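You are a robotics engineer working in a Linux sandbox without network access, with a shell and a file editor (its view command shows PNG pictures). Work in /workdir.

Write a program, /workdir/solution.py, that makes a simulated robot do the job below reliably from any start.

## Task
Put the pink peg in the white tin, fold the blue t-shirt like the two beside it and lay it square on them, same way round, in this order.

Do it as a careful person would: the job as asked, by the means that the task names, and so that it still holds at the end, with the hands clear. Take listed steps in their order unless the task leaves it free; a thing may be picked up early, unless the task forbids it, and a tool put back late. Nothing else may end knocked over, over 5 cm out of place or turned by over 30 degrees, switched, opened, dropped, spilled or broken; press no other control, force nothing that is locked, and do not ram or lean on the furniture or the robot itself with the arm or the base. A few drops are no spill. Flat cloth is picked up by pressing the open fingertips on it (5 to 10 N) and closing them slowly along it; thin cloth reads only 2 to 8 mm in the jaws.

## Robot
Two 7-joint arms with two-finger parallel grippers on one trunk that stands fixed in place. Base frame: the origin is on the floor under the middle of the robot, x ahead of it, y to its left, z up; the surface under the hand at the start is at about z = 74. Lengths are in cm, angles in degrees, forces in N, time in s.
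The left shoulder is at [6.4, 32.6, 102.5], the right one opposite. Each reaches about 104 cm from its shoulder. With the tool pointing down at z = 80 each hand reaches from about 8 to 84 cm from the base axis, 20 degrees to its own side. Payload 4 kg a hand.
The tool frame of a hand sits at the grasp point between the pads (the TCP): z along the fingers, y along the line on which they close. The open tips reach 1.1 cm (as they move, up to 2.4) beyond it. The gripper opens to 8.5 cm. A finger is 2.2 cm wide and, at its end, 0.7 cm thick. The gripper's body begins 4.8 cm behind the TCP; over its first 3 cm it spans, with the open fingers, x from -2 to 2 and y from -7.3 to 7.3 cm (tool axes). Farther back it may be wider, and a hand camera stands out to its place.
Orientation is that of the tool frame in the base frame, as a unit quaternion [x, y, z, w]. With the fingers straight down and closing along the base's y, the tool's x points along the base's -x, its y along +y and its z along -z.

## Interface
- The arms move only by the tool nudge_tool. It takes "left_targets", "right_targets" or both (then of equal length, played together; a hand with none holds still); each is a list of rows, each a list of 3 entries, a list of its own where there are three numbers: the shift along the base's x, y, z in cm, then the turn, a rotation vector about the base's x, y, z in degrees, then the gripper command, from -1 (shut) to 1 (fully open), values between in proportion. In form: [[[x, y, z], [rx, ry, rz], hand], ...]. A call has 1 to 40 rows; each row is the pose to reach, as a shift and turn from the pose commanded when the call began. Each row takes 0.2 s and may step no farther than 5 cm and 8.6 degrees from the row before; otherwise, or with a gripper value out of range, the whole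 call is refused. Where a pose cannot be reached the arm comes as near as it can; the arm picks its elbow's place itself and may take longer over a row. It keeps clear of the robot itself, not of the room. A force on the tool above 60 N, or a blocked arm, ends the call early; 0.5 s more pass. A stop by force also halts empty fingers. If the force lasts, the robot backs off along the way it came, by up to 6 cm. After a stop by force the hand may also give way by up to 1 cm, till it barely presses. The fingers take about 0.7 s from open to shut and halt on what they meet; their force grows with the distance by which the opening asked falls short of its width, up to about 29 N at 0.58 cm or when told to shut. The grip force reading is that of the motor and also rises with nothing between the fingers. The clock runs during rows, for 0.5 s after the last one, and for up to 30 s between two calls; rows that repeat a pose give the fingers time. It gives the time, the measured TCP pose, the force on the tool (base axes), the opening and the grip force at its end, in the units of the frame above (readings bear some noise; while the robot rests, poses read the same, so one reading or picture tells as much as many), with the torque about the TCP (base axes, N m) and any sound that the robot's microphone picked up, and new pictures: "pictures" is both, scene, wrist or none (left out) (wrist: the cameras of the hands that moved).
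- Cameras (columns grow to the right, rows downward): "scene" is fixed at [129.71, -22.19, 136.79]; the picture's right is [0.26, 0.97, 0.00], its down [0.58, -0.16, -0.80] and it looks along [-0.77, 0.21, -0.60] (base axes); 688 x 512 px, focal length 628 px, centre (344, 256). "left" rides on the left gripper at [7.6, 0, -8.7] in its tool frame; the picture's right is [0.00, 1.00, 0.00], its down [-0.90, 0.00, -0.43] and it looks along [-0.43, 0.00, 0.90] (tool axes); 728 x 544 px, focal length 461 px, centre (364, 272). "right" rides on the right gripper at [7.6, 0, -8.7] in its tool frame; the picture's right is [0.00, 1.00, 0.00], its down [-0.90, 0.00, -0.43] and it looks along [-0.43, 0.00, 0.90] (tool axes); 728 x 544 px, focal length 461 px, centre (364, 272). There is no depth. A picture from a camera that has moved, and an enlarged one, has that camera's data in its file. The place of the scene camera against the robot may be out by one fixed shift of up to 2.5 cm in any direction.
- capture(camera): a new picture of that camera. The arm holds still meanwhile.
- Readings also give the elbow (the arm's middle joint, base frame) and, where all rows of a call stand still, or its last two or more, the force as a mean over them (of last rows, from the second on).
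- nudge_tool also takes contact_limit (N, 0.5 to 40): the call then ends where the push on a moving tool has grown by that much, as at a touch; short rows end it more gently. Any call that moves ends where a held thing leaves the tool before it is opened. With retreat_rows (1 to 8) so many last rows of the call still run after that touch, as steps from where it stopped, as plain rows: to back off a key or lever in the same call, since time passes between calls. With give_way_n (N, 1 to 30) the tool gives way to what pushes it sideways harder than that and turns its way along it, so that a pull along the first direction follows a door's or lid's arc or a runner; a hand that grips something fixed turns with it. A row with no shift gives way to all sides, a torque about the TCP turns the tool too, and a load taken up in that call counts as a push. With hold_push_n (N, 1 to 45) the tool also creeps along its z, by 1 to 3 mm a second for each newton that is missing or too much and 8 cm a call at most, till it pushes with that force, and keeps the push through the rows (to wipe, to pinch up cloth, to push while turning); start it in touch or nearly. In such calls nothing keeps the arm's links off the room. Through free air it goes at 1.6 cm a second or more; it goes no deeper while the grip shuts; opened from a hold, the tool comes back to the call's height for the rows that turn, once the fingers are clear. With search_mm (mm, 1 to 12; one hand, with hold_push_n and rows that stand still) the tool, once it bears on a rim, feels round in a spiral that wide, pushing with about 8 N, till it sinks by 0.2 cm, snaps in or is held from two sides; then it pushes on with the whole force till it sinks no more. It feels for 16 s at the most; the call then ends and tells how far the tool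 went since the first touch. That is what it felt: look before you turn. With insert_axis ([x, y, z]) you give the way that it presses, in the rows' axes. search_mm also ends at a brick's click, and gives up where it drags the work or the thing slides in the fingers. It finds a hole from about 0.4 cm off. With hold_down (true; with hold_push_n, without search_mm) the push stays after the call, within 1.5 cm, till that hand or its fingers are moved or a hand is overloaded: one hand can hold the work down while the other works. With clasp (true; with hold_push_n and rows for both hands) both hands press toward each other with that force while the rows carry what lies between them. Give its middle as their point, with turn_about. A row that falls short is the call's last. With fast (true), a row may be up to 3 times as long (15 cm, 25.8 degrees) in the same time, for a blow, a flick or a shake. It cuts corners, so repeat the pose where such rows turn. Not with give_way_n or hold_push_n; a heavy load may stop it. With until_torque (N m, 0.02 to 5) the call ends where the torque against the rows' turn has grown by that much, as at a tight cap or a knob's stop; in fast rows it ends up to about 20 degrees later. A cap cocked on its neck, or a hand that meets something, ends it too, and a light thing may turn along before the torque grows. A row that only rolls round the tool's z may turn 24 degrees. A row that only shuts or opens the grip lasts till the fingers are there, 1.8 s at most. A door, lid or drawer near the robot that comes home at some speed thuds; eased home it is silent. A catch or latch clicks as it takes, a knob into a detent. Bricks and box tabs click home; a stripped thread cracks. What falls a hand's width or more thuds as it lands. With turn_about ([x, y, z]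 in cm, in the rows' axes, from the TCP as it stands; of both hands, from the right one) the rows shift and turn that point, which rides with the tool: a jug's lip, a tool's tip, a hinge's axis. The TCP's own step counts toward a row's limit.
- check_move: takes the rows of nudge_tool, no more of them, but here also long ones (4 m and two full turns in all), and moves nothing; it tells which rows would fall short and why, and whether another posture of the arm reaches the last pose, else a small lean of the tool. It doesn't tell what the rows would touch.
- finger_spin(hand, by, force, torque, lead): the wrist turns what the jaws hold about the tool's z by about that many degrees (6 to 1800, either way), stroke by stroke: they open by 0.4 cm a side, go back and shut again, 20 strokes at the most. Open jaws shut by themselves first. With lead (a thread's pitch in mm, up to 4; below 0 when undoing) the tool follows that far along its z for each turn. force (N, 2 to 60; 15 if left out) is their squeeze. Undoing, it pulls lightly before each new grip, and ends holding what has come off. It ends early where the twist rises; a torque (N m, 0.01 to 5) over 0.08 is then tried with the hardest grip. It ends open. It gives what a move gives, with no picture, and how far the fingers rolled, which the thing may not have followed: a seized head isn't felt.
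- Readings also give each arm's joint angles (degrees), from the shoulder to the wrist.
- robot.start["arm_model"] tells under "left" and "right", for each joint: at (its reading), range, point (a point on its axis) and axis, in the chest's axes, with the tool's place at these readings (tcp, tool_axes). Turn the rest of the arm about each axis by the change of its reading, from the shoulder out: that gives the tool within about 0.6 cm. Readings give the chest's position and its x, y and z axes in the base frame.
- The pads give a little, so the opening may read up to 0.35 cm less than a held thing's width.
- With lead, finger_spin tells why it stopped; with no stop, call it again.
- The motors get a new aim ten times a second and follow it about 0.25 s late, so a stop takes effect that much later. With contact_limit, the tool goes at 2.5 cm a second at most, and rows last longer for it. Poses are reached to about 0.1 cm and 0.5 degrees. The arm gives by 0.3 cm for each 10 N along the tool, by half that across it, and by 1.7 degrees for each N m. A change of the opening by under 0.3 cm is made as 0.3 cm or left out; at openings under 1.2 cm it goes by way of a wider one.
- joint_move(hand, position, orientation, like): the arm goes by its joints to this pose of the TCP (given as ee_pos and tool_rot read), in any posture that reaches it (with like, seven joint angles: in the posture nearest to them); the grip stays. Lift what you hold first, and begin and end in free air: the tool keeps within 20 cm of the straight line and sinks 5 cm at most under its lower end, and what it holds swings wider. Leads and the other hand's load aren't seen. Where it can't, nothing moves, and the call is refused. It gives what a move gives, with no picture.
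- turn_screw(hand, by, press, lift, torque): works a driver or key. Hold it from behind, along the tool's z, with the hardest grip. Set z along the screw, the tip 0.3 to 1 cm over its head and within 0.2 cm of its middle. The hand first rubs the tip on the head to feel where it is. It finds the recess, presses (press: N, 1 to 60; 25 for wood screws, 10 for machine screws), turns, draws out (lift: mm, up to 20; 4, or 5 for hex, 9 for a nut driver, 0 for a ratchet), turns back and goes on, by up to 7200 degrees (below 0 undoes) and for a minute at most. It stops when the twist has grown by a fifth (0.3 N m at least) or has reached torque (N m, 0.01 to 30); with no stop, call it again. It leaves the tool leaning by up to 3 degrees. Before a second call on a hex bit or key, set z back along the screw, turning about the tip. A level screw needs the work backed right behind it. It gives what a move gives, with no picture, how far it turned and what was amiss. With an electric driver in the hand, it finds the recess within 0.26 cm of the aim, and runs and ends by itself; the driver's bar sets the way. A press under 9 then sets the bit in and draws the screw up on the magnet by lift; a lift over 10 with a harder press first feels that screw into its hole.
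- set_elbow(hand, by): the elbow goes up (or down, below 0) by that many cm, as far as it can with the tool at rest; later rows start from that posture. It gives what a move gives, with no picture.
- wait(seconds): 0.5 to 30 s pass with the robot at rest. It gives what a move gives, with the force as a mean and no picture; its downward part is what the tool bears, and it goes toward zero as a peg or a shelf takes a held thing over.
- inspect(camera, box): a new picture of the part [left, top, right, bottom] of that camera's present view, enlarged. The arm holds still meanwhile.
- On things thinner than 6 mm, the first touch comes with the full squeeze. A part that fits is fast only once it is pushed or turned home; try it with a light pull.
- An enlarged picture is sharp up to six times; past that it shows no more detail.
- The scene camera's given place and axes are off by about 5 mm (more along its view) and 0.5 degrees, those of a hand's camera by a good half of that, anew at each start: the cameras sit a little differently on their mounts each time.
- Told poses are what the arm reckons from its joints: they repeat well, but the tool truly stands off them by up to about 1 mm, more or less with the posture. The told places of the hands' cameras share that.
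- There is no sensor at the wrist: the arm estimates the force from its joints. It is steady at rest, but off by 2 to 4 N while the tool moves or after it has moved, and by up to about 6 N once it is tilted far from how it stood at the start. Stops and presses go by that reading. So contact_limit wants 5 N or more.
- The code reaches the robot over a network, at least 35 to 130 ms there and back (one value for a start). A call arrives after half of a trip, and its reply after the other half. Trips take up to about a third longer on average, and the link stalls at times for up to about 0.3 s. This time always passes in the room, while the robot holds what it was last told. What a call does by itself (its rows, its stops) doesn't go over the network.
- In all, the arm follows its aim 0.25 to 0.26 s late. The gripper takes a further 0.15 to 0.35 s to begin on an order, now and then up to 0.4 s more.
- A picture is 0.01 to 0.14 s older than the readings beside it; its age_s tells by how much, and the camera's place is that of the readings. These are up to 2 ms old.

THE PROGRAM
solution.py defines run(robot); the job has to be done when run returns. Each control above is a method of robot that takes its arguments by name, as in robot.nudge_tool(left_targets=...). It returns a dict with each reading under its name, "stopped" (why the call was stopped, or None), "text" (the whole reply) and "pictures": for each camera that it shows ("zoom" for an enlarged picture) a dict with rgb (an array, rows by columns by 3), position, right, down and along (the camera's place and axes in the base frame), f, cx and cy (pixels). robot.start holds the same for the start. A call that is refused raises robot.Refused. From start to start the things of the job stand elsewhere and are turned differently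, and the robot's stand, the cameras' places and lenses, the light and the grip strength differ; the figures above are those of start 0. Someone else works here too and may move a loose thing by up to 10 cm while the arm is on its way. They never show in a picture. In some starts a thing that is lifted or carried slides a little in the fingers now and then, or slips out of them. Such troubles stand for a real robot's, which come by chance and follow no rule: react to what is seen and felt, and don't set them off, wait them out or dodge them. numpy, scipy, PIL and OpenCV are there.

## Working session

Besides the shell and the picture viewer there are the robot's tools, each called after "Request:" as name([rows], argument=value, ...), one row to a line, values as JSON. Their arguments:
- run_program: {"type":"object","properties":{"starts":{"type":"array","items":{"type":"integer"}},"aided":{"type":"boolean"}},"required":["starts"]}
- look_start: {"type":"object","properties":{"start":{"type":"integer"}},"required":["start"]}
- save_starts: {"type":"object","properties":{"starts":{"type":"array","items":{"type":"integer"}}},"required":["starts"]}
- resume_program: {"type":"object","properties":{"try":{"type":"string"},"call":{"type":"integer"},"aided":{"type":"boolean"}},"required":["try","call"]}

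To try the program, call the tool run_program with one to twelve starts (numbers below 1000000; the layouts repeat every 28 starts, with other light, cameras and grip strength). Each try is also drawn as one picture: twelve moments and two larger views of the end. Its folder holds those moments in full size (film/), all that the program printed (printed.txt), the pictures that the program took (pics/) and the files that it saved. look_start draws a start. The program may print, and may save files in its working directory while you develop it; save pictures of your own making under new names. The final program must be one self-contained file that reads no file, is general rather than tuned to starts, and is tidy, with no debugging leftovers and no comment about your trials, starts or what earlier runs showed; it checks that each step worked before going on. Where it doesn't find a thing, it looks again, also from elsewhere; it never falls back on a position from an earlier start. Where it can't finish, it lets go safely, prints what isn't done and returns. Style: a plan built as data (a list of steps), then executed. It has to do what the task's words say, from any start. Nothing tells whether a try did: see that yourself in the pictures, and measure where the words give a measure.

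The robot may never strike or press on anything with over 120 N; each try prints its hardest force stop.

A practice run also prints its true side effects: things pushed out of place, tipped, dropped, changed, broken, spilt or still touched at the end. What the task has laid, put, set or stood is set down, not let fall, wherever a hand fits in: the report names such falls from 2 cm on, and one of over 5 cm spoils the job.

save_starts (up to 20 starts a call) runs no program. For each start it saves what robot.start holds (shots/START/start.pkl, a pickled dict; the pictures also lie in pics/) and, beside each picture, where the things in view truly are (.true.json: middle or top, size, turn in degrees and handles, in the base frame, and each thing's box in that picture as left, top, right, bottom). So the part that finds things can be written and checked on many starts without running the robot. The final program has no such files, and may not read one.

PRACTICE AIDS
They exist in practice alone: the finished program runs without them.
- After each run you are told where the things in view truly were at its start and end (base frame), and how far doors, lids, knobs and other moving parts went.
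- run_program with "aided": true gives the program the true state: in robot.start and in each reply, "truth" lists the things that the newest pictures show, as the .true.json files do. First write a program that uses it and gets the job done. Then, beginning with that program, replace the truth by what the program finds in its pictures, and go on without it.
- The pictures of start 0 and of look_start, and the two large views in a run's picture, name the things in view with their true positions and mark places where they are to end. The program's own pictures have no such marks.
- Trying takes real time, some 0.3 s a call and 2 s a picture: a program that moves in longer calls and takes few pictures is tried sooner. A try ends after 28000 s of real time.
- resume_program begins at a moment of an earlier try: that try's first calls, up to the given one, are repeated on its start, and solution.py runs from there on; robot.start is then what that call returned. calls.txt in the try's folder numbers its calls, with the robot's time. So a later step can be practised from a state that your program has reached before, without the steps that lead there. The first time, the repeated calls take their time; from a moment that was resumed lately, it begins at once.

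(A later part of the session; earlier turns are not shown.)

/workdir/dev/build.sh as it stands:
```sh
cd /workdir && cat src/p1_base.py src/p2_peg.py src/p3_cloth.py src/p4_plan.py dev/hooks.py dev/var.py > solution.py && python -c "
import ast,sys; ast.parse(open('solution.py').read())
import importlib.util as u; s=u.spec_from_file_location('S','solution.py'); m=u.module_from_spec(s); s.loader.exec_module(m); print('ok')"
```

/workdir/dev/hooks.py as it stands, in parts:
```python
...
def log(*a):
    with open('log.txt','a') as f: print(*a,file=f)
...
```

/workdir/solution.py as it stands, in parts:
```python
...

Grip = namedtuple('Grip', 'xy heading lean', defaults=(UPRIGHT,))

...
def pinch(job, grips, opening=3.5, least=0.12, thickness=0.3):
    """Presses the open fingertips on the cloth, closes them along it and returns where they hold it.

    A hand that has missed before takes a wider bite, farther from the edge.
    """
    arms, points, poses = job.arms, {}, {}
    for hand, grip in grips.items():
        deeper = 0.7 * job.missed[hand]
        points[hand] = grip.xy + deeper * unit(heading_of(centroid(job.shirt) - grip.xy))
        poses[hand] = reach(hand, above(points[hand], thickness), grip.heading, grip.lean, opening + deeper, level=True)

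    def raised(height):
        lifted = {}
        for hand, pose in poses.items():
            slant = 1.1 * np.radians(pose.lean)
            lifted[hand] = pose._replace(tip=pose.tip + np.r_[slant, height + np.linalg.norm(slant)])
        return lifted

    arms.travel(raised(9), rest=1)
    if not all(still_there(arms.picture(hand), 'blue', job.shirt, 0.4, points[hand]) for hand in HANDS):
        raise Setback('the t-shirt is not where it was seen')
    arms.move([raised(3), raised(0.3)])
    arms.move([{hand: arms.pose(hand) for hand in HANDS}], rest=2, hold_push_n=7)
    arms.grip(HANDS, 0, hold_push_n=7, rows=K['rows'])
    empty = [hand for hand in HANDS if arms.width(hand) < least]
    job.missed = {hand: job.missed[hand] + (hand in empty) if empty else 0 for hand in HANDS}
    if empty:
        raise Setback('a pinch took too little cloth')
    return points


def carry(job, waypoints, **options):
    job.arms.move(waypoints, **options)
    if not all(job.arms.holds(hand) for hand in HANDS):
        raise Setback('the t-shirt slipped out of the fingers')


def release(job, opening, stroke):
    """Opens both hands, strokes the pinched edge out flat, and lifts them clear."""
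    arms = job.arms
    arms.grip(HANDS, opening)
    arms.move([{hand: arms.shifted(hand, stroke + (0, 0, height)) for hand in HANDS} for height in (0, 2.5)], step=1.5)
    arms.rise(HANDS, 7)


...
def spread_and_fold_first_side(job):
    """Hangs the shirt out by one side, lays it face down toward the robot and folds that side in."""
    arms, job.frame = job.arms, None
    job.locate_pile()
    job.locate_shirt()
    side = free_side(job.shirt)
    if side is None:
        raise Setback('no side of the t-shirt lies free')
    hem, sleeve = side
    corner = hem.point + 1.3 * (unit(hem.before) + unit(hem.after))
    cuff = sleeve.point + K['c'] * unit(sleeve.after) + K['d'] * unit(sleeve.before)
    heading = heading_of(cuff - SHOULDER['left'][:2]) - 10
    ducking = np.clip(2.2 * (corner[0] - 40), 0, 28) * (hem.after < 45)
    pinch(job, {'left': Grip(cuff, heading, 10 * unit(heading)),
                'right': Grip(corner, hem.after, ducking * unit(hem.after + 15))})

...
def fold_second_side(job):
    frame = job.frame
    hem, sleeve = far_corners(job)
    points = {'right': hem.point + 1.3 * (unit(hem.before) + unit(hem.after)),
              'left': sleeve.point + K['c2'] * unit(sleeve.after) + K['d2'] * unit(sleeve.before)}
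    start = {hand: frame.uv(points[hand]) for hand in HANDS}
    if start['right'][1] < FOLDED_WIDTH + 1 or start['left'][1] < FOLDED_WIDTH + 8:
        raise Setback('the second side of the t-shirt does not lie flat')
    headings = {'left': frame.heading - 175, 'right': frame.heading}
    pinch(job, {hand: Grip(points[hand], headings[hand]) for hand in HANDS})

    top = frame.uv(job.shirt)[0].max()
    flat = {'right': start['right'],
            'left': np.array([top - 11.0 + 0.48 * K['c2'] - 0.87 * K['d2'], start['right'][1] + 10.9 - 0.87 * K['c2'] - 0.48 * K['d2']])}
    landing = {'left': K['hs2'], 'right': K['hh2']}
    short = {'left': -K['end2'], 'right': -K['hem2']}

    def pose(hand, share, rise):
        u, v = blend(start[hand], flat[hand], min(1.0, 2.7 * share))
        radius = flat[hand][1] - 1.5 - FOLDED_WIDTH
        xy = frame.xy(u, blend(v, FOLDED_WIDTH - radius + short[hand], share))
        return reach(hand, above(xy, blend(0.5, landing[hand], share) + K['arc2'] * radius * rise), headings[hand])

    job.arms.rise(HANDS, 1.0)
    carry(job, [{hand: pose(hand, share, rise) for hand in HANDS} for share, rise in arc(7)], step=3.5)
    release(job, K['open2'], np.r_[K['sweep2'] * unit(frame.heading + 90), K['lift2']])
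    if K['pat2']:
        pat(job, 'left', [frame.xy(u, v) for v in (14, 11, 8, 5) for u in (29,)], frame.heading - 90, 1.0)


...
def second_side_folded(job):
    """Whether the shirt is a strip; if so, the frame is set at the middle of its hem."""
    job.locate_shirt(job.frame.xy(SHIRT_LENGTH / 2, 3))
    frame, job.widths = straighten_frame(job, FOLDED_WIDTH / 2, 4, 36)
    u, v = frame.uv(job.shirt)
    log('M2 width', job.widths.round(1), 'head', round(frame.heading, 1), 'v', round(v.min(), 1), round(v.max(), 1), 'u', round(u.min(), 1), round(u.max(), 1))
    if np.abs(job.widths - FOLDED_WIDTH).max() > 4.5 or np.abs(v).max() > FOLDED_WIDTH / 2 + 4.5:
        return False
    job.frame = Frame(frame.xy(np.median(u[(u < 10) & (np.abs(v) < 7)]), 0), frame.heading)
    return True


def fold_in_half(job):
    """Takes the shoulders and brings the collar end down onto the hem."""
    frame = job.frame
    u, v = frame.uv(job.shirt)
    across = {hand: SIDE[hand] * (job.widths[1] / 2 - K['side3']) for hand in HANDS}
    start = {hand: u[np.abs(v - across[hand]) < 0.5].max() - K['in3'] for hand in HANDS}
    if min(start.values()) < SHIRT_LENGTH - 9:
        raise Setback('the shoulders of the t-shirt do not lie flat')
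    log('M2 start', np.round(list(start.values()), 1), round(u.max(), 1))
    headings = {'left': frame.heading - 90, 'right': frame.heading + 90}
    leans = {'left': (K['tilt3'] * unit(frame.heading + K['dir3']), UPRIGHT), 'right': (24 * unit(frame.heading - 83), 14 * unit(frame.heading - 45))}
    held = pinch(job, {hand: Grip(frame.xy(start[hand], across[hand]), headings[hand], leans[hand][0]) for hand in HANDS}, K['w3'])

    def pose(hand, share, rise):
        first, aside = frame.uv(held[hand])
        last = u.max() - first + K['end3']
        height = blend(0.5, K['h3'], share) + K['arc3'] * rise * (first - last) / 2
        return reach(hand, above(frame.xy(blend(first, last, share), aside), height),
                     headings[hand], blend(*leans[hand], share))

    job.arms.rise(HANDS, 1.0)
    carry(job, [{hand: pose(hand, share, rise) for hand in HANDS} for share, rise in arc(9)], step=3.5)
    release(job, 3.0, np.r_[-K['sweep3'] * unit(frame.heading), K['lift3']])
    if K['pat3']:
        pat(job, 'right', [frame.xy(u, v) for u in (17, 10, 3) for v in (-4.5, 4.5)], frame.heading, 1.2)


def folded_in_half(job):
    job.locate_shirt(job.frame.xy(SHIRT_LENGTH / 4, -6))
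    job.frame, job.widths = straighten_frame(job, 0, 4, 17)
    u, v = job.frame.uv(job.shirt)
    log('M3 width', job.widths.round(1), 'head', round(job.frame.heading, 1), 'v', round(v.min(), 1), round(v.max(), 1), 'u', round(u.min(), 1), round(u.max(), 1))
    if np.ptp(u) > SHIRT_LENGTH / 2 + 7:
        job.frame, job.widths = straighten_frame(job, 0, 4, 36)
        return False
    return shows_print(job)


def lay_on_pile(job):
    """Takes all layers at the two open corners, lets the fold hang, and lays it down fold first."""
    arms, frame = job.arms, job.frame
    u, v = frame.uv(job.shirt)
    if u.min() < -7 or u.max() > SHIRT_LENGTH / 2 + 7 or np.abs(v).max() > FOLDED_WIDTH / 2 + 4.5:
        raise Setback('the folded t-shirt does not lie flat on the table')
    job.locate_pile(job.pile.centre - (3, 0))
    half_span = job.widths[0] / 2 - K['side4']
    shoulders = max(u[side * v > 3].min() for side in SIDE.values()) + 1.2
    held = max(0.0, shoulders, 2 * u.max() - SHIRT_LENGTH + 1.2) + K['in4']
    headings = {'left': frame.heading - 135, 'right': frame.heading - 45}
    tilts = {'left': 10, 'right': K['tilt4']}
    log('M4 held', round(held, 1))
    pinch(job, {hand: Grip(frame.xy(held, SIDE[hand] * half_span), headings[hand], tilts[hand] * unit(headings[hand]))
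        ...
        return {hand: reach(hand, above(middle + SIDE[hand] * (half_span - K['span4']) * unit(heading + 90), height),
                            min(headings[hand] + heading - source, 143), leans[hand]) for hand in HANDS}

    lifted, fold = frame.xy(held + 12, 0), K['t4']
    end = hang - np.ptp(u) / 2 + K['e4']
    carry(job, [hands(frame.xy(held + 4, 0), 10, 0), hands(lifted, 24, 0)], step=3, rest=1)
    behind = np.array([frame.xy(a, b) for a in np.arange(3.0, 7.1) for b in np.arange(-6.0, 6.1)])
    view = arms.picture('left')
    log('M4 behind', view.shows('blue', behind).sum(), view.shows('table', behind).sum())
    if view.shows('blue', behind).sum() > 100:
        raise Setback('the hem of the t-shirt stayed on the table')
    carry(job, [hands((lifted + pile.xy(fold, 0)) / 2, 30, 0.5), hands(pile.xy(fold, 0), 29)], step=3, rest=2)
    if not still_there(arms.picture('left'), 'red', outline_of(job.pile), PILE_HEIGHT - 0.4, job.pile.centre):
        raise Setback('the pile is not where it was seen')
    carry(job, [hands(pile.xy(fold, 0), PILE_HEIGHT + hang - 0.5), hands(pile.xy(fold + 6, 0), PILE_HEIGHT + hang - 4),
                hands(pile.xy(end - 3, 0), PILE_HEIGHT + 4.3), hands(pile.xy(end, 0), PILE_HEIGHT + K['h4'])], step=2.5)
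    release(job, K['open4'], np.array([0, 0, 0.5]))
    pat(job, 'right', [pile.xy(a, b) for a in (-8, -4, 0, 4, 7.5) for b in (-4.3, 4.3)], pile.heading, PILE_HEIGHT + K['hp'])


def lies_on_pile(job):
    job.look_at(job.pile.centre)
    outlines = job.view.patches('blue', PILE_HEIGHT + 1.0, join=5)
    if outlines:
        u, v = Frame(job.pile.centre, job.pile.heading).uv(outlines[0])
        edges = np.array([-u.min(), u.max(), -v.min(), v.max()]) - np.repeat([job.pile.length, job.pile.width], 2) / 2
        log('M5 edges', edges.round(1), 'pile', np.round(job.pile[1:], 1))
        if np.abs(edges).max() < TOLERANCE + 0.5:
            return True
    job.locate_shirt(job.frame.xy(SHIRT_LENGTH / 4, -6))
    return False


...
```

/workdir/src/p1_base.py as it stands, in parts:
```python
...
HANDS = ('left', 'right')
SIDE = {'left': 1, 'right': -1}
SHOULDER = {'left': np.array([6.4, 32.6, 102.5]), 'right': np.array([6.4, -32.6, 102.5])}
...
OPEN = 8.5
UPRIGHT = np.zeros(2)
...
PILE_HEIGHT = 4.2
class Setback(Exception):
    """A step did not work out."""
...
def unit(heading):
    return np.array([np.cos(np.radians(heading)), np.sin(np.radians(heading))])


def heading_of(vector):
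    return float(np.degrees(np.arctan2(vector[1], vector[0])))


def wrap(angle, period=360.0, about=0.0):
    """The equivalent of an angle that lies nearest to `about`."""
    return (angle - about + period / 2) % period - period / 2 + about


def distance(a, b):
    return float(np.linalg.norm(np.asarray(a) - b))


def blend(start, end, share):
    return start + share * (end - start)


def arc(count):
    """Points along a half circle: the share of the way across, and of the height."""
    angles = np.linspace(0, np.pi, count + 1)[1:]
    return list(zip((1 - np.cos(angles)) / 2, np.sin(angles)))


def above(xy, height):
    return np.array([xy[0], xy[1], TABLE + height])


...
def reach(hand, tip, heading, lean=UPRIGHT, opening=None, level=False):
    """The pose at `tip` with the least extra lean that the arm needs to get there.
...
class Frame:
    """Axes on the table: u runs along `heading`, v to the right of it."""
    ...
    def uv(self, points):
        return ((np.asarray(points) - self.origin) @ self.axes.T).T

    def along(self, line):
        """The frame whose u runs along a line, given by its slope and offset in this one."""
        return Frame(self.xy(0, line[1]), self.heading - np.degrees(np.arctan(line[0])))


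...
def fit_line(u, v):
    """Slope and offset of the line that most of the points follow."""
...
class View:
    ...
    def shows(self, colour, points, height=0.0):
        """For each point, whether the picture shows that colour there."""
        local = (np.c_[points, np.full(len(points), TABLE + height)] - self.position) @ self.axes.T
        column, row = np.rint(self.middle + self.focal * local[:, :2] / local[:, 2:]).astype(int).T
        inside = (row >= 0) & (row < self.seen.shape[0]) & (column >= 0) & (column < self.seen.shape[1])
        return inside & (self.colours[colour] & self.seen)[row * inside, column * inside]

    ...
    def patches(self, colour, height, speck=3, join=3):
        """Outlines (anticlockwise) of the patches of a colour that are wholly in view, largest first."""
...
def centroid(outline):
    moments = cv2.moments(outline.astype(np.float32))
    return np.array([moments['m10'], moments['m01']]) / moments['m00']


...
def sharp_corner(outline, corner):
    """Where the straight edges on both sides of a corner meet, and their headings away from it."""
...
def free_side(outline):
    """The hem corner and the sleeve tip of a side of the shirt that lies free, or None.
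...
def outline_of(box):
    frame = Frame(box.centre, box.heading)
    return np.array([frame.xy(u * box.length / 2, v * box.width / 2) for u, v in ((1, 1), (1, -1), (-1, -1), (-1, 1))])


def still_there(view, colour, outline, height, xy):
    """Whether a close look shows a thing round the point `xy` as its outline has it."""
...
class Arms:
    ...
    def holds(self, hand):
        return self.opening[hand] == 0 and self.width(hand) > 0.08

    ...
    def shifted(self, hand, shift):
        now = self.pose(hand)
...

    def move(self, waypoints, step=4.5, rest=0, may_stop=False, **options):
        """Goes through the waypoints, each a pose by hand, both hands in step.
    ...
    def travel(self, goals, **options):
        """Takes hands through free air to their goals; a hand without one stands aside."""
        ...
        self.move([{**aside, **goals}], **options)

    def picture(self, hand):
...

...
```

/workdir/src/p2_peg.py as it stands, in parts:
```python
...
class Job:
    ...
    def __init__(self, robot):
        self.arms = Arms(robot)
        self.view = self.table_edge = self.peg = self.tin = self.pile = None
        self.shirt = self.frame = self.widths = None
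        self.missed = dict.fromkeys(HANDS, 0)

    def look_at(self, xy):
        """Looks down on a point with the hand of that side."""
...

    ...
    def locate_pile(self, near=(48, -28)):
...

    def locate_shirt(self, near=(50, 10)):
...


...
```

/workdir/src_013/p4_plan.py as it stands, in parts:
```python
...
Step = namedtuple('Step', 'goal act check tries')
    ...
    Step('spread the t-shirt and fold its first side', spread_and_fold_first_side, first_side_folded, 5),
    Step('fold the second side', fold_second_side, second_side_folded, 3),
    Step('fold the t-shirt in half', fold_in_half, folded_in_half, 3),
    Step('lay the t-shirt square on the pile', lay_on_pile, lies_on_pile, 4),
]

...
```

View /workdir/view/out.png

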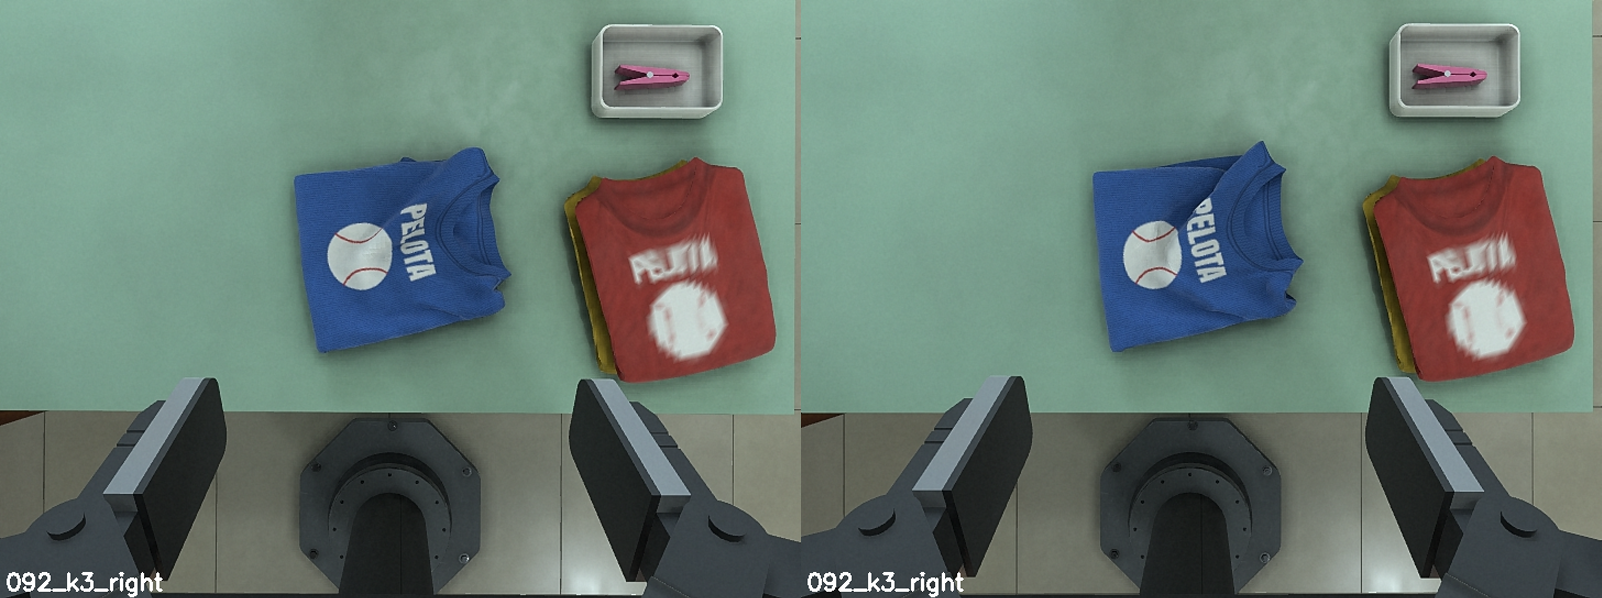

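```bash
cd /workdir && cat > src/p3_cloth.py <<'E'
# ---------------------------------------------------------------- the t-shirt

K = dict(c=1.8, d=1.2, DU=30.6, dv=8.7, dl=8.3, vt=31.0, hem1=-3.7, sl1=1.5, hs1=1.3, arc1=11.0,
         end2=-2.4, hem2=-0.3, hs2=1.9, hh2=1.3, arc2=0.8,
         w3=4.0, in3=1.6, side3=1.6, end3=0.5, h3=2.8, arc3=0.8, tilt3=10, rdir3=-83, rtilt3=24,
         w4=5.0, in4=1.5, side4=1.6, t4=-11.7, e4=-0.3, v4=0.5, h4=1.3, open4=4.5, span4=0.3, hp=1.2, lift=1)

Grip = namedtuple('Grip', 'xy heading lean', defaults=(UPRIGHT,))

SHIRT_LENGTH = 43.3
FOLDED_WIDTH = 18.1
LAY_HEADING = 100.0
TOLERANCE = 2.5


def pinch(job, grips, opening=3.5, least=0.12, thickness=0.3):
    """Presses the open fingertips on the cloth, closes them along it and returns where they hold it.

    A hand that has missed before takes a wider bite, farther from the edge.
    """
    arms, points, poses = job.arms, {}, {}
    for hand, grip in grips.items():
        deeper = 0.6 * job.missed[hand]
        points[hand] = grip.xy + deeper * unit(heading_of(centroid(job.shirt) - grip.xy))
        poses[hand] = reach(hand, above(points[hand], thickness), grip.heading, grip.lean, opening + deeper, level=True)

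    def raised(height):
        lifted = {}
        for hand, pose in poses.items():
            slant = 1.1 * np.radians(pose.lean)
            lifted[hand] = pose._replace(tip=pose.tip + np.r_[slant, height + np.linalg.norm(slant)])
        return lifted

    arms.travel(raised(9), rest=1)
    if not all(still_there(arms.picture(hand), 'blue', job.shirt, 0.4, points[hand]) for hand in HANDS):
        raise Setback('the t-shirt is not where it was seen')
    arms.move([raised(3), raised(0.3)])
    arms.move([{hand: arms.pose(hand) for hand in HANDS}], rest=2, hold_push_n=7)
    arms.grip(HANDS, 0, hold_push_n=7)
    empty = [hand for hand in HANDS if arms.width(hand) < least]
    job.missed = {hand: job.missed[hand] + (hand in empty) if empty else 0 for hand in HANDS}
    if empty:
        raise Setback('a pinch took too little cloth')
    return points


def carry(job, waypoints, **options):
    job.arms.move(waypoints, **options)
    if not all(job.arms.holds(hand) for hand in HANDS):
        raise Setback('the t-shirt slipped out of the fingers')


def release(job, opening, stroke):
    """Opens both hands, strokes the pinched edge out flat, and lifts them clear."""
    arms = job.arms
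    arms.grip(HANDS, opening)
    arms.move([{hand: arms.shifted(hand, stroke + (0, 0, height)) for hand in HANDS} for height in (0, 2.5)], step=1.5)
    arms.rise(HANDS, 7)


def shows_print(job):
    (x0, y0), (x1, y1) = job.shirt.min(axis=0), job.shirt.max(axis=0)
    inside = [(x, y) for x in np.arange(x0, x1) for y in np.arange(y0, y1)
              if cv2.pointPolygonTest(job.shirt.astype(np.float32), (x, y), True) > 1.5]
    return job.view.shows('white', np.array(inside), 1.0).sum() > 15


def long_edges(job):
    """The lines of the shirt's near and far edge in the job's frame."""
    u, v = job.frame.uv(job.shirt)
    body, middle = (u > u.min() + 6) & (u < u.max() - 5), (v.min() + v.max()) / 2
    return [fit_line(u[body & side], v[body & side]) for side in (v < middle, v > middle)]


def frame_on_fold(job):
    """Sets the frame along the first fold, and returns the hem corner and sleeve tip across from it."""
    job.frame = job.frame.along(long_edges(job)[0])
    u, v = job.frame.uv(job.shirt)
    return [sharp_corner(job.shirt, job.shirt[np.argmax(v + slant * u)]) for slant in (-1.0, 0.15)]


def frame_on_middle(job):
    """Sets the frame along the middle of the folded shirt, and returns its width at both ends."""
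    near, far = long_edges(job)
    u, _ = job.frame.uv(job.shirt)
    job.frame = job.frame.along((near + far) / 2)
    return np.polyval(far - near, [u.min() + 6, u.max() - 6])


def spread_and_fold_first_side(job):
    """Hangs the shirt out by one side, lays it face down toward the robot and folds that side in."""
    arms, job.frame = job.arms, None
    job.locate_pile()
    job.locate_shirt()
    side = free_side(job.shirt)
    if side is None:
        raise Setback('no side of the t-shirt lies free')
    hem, sleeve = side
    corner, cuff = inside_hem(hem), inside_cuff(sleeve)
    heading = heading_of(cuff - SHOULDER['left'][:2]) - 10
    ducking = np.clip(2.2 * (corner[0] - 40), 0, 28) * (hem.after < 45)
    pinch(job, {'left': Grip(cuff, heading, 10 * unit(heading)),
                'right': Grip(corner, hem.after, ducking * unit(hem.after + 15))})

    pile_side = outline_of(job.pile)[:, 1].max()
    middle = np.array([max(51.0, job.table_edge + 15.5), max(8.0, pile_side + 10.5 + SHIRT_LENGTH / 2)])
    frame = Frame(middle - SHIRT_LENGTH / 2 * unit(LAY_HEADING), LAY_HEADING)
    forward = unit(LAY_HEADING - 90)
    span, lead, far, near = K['DU'], K['dv'], K['vt'], -13.0
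    hanging_heading = {'left': 25.0, 'right': 45.0}
    final_heading = {'left': wrap(heading + LAY_HEADING + 61 - sleeve.after), 'right': LAY_HEADING}

    def hands(hem_v, hem_height, sleeve_v, sleeve_height, lean=0.0, turned=0.0, slack=0.0):
        tips = {'right': above(frame.xy(1.3 + slack, hem_v), hem_height),
                'left': above(frame.xy(1.3 + span - slack, sleeve_v), sleeve_height)}
        return {hand: reach(hand, tips[hand], blend(hanging_heading[hand], final_heading[hand], turned), lean * forward)
                for hand in HANDS}

    def hanging(v, height, lean, slack=0.0):
        return hands(v, height, v, height + lead, lean, slack=slack)

    halfway = (cuff + frame.xy(1.3 + span, far - 4)) / 2
    swung = unit((heading_of(cuff - corner) + LAY_HEADING) / 2)
    carry(job, [{'left': arms.shifted('left', (-1, 2, 10)), 'right': arms.shifted('right', (0, 0, 6))}])
    carry(job, [{'left': reach('left', above(halfway, 28), 0, 30 * unit(0)),
                 'right': reach('right', above(halfway - 30 * swung, 22), 15, max(ducking, 15) * unit(15))},
                hanging(far - 3, 42.5, 42, 0.3), hanging(far, 42, 45, 0.3)], rest=3)
    carry(job, [hanging(far, 37.5, 45, 0.3), hanging(far - 9, 30, 40, 0.2), hanging(near + 4, 5, 8),
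                hands(near, 1.5, near - K['dl'], 3)], step=3.5)
    carry(job, [hands(blend(near, K['hem1'], share), 1.2 + 3.8 * rise,
                      blend(near - K['dl'], K['sl1'], share), K['hs1'] + K['arc1'] * rise, turned=share)
                for share, rise in arc(6)], step=3.5)
    release(job, 3.0, np.r_[4.5 * forward, 0])
    job.frame = frame


def inside_hem(hem):
    return hem.point + 1.3 * (unit(hem.before) + unit(hem.after))


def inside_cuff(sleeve):
    return sleeve.point + 1.8 * unit(sleeve.after) + 1.2 * unit(sleeve.before)


def first_side_folded(job):
    """Whether the shirt lies face down, with a straight fold and the other side spread out."""
    if job.frame is None:
        return False
    job.locate_shirt(job.frame.xy(SHIRT_LENGTH / 2, -7))
    hem, sleeve = (job.frame.uv(corner.point) for corner in frame_on_fold(job))
    u, v = job.frame.uv(job.shirt)
    collar = v[u > u.max() - 1.2]
    log('M1 hem', hem.round(1), 'tip', sleeve.round(1), 'top', round(u.max(), 1), 'collar',
        round(collar.min(), 1), round(collar.max(), 1), 'line', round(job.frame.heading, 1), 'vmin', round(v.min(), 1))
    return (not shows_print(job) and abs(np.ptp(u) - SHIRT_LENGTH) < 4 and v.min() > -3
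            and abs(hem[1] - 25) < 4 and abs(sleeve[1] - 34.5) < 5)


def fold_second_side(job):
    hem, sleeve = frame_on_fold(job)
    frame = job.frame
    if frame.uv(hem.point)[1] < FOLDED_WIDTH + 2 or frame.uv(sleeve.point)[1] < FOLDED_WIDTH + 10:
        raise Setback('the second side of the t-shirt does not lie flat')
    headings = {'left': frame.heading - 175, 'right': frame.heading}
    held = pinch(job, {'left': Grip(inside_cuff(sleeve), headings['left']),
                       'right': Grip(inside_hem(hem), headings['right'])})
    start = {hand: frame.uv(held[hand]) for hand in HANDS}
    spread = {'left': np.array([frame.uv(job.shirt)[0].max() - 11.2, start['right'][1] + 8.75]), 'right': start['right']}
    landing = {'left': K['hs2'], 'right': K['hh2']}
    short = {'left': -K['end2'], 'right': -K['hem2']}

    def pose(hand, share, rise):
        u, v = blend(start[hand], spread[hand], min(1.0, 2.7 * share))
        radius = spread[hand][1] - 1.5 - FOLDED_WIDTH
        xy = frame.xy(u, blend(v, FOLDED_WIDTH - radius + short[hand], share))
        return reach(hand, above(xy, blend(0.5, landing[hand], share) + K['arc2'] * radius * rise), headings[hand])

    job.arms.rise(HANDS, 1.0)
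    carry(job, [{hand: pose(hand, share, rise) for hand in HANDS} for share, rise in arc(7)], step=3.5)
    release(job, 3.0, np.r_[4.5 * unit(frame.heading + 90), 0])


def second_side_folded(job):
    job.locate_shirt(job.frame.xy(SHIRT_LENGTH / 2, 3))
    widths = frame_on_middle(job)
    u, v = job.frame.uv(job.shirt)
    log('M2 width', widths.round(1), 'head', round(job.frame.heading, 1), 'v', round(v.min(), 1), round(v.max(), 1), 'u', round(u.min(), 1), round(u.max(), 1))
    if np.abs(widths - FOLDED_WIDTH).max() < 4.5 and np.abs(v).max() < FOLDED_WIDTH / 2 + 4.5:
        return True
    job.frame = Frame(job.frame.origin, LAY_HEADING)
    return False


def fold_in_half(job):
    """Takes the shoulders and brings the collar end down onto the hem."""
    width = frame_on_middle(job)[1]
    u, v = job.frame.uv(job.shirt)
    hem = np.median(u[(u < u.min() + 10) & (np.abs(v) < 7)])
    frame = job.frame = Frame(job.frame.xy(hem, 0), job.frame.heading)
    u = u - hem
    across = {hand: SIDE[hand] * (width / 2 - K['side3']) for hand in HANDS}
    shoulder = {hand: u[np.abs(v - across[hand]) < 0.5].max() for hand in HANDS}
    if min(shoulder.values()) < SHIRT_LENGTH - 7:
        raise Setback('the shoulders of the t-shirt do not lie flat')
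    headings = {'left': frame.heading - 90, 'right': frame.heading + 90}
    leans = {'left': (-K['tilt3'] * unit(frame.heading), UPRIGHT),
             'right': (K['rtilt3'] * unit(frame.heading + K['rdir3']), 14 * unit(frame.heading - 45))}
    held = pinch(job, {hand: Grip(frame.xy(shoulder[hand] - K['in3'], across[hand]), headings[hand], leans[hand][0])
                       for hand in HANDS}, K['w3'])

    def pose(hand, share, rise):
        first, aside = frame.uv(held[hand])
        last = u.max() - first + K['end3']
        height = blend(0.5, K['h3'], share) + K['arc3'] * rise * (first - last) / 2
        return reach(hand, above(frame.xy(blend(first, last, share), aside), height),
                     headings[hand], blend(*leans[hand], share))

    job.arms.rise(HANDS, 1.0)
    carry(job, [{hand: pose(hand, share, rise) for hand in HANDS} for share, rise in arc(9)], step=3.5)
    release(job, 3.0, np.r_[-3.5 * unit(frame.heading), 1.0])


def folded_in_half(job):
    job.locate_shirt(job.frame.xy(SHIRT_LENGTH / 4, -6))
    widths = frame_on_middle(job)
    u, v = job.frame.uv(job.shirt)
    log('M3 width', widths.round(1), 'head', round(job.frame.heading, 1), 'v', round(v.min(), 1), round(v.max(), 1), 'u', round(u.min(), 1), round(u.max(), 1))
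    job.hem_to_fold = u.max()
    return np.ptp(u) < SHIRT_LENGTH / 2 + 7 and shows_print(job)


def lay_on_pile(job):
    """Takes all layers at the two open corners, lets the fold hang, and lays it down fold first."""
    arms = job.arms
    width = frame_on_middle(job)[0]
    frame = Frame(job.frame.xy(job.frame.uv(job.shirt)[0].max() - job.hem_to_fold, 0), job.frame.heading)
    u, v = frame.uv(job.shirt)
    if np.ptp(u) > SHIRT_LENGTH / 2 + 7 or np.abs(v).max() > FOLDED_WIDTH / 2 + 4.5:
        raise Setback('the folded t-shirt does not lie flat on the table')
    job.locate_pile(job.pile.centre - (3, 0))
    shoulders = max(2 * u.max() - SHIRT_LENGTH, *(u[side * v > 3].min() for side in SIDE.values())) + 1.2
    headings = {'left': frame.heading - 135, 'right': frame.heading - 45}
    tilts = {'left': 10, 'right': 16}
    points = pinch(job, {hand: Grip(frame.xy(max(shoulders, 0) + K['in4'], SIDE[hand] * (width / 2 - K['side4'])),
                                    headings[hand], tilts[hand] * unit(headings[hand])) for hand in HANDS},
                   K['w4'], least=0.5, thickness=0.6)
    held = np.array([frame.uv(points[hand]) for hand in HANDS])
    hang, half_span = u.max() - held[:, 0].mean(), np.ptp(held[:, 1]) / 2 - K['span4']
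    log('M4 held', held.round(1).tolist())

    source = Frame(frame.xy(u.max(), 0), frame.heading - 180)
    pile = Frame(job.pile.centre, job.pile.heading)
    target = Frame(pile.xy(K['t4'], K['v4']), pile.heading)

    def hands(place, ahead, height):
        leans = {'left': 15 * unit(place.heading - 90), 'right': 16 * unit(place.heading + 110)}
        return {hand: reach(hand, above(place.xy(ahead, -SIDE[hand] * half_span), height),
                            min(headings[hand] + place.heading - source.heading, 143), leans[hand]) for hand in HANDS}

    def laying(place, base, end):
        return [hands(place, 0, base + hang - 0.5), hands(place, 6, base + hang - 4), hands(place, end - 3, base + 4.3)]

    if K['lift']:
        carry(job, laying(source, 0, hang)[::-1] + [hands(source, 0, 25)], step=3, rest=1)
    else:
        carry(job, [hands(source, hang - 4, 10), hands(source, hang - 12, 24)], step=3, rest=1)
    behind = np.array([frame.xy(a, b) for a in np.arange(3.0, 7.1) for b in np.arange(-6.0, 6.1)])
    view = arms.picture('left')
    log('M4 behind', view.shows('blue', behind).sum(), view.shows('table', behind).sum())
    if view.shows('blue', behind).sum() > 15:
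        raise Setback('the hem of the t-shirt stayed on the table')
    halfway = Frame((source.origin + target.origin) / 2, (source.heading + target.heading) / 2)
    carry(job, [hands(halfway, 0, 30), hands(target, 0, 29)], step=3, rest=2)
    if not still_there(arms.picture('left'), 'red', outline_of(job.pile), PILE_HEIGHT - 0.4, job.pile.centre):
        raise Setback('the pile is not where it was seen')
    end = hang - np.ptp(u) / 2 + K['e4'] - K['t4']
    carry(job, laying(target, PILE_HEIGHT, end) + [hands(target, end, PILE_HEIGHT + K['h4'])], step=2.5)
    release(job, K['open4'], np.array([0, 0, 0.5]))
    pat(job, [pile.xy(a, b) for a in (-8, -4, 0, 4, 7.5) for b in (-4.3, 4.3)])


def over_pile(job, xy, height, opening=4.0):
    return {'right': reach('right', above(xy, PILE_HEIGHT + height), job.pile.heading, opening=opening, level=True)}


def pat(job, points):
    """Presses the shirt flat on the pile with the fingertips, one point after the other."""
    job.arms.travel(over_pile(job, points[0], 10))
    job.arms.move([over_pile(job, xy, K['hp'] + lift) for xy in points for lift in (4.3, 1, 0, 0, 4.3)], step=3)
    job.arms.rise(['right'], 5)


def overhang(job):
    """How far the shirt reaches beyond the pile at its fold, its collar, its left and its right."""
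    outlines = job.look_at(job.pile.centre).patches('blue', PILE_HEIGHT + 1.0, join=5)
    if not outlines or distance(centroid(outlines[0]), job.pile.centre) > 10:
        return None
    u, v = Frame(job.pile.centre, job.pile.heading).uv(outlines[0])
    return np.array([-u.min(), u.max(), -v.min(), v.max()]) - np.repeat([job.pile.length, job.pile.width], 2) / 2


def lies_on_pile(job):
    job.overhang = overhang(job)
    if job.overhang is None:
        job.locate_shirt(job.frame.xy(SHIRT_LENGTH / 4, -6))
    else: log('M5 edges', job.overhang.round(1), 'pile', np.round(job.pile[1:], 1))
    return job.overhang is not None


def square_up(job):
    """Slides the shirt to the middle of the pile if it lies off to one side."""
    off = (job.overhang[1::2] - job.overhang[::2]) / 2
    if np.abs(off).max() < K.get('off', 1.5):
        return
    pile = Frame(job.pile.centre, job.pile.heading)
    job.arms.travel(over_pile(job, pile.xy(*off), 10, OPEN))
    job.arms.move([over_pile(job, xy, height, OPEN) for xy, height in
                   ((pile.xy(*off), K.get('hs', 0.0)), (pile.origin, K.get('hs', 0.0)), (pile.origin, 10))], step=1.0)
    job.overhang = None


def lies_square(job):
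    if job.overhang is None and not lies_on_pile(job):
        raise Setback('the t-shirt is not on the pile')
    return np.abs(job.overhang).max() < TOLERANCE + 0.5


E
python - <<'E'
p='/workdir/src/p2_peg.py'; s=open(p).read()
s=s.replace("self.shirt = self.frame = self.widths = None","self.shirt = self.frame = self.hem_to_fold = self.overhang = None")
open(p,'w').write(s)
p='/workdir/src/p4_plan.py'; s=open(p).read()
s=s.replace("""    Step('lay the t-shirt square on the pile', lay_on_pile, lies_on_pile, 4),
""","""    Step('lay the t-shirt on the pile', lay_on_pile, lies_on_pile, 4),
    Step('square it up with the pile', square_up, lies_square, 2),
""").replace("second_side_folded, 3)","second_side_folded, 4)").replace("folded_in_half, 3)","folded_in_half, 4)")
open(p,'w').write(s)
E
cat > dev/var.py <<'E'
VAR={
 3:{}, 6:{}, 8:{}, 11:{},
 12:dict(dl=8.7,sl1=1.0), 13:dict(dl=8.7,sl1=1.0), 14:dict(dl=8.7,sl1=2.0,hem1=-3.4),
 17:dict(rdir3=-100,rtilt3=25), 24:dict(rdir3=-100,rtilt3=25,dl=7.9), 26:dict(dl=7.9,lift=0),
 10:{}, 20:{},
}
E
sh dev/build.sh
```

```text
ok
```

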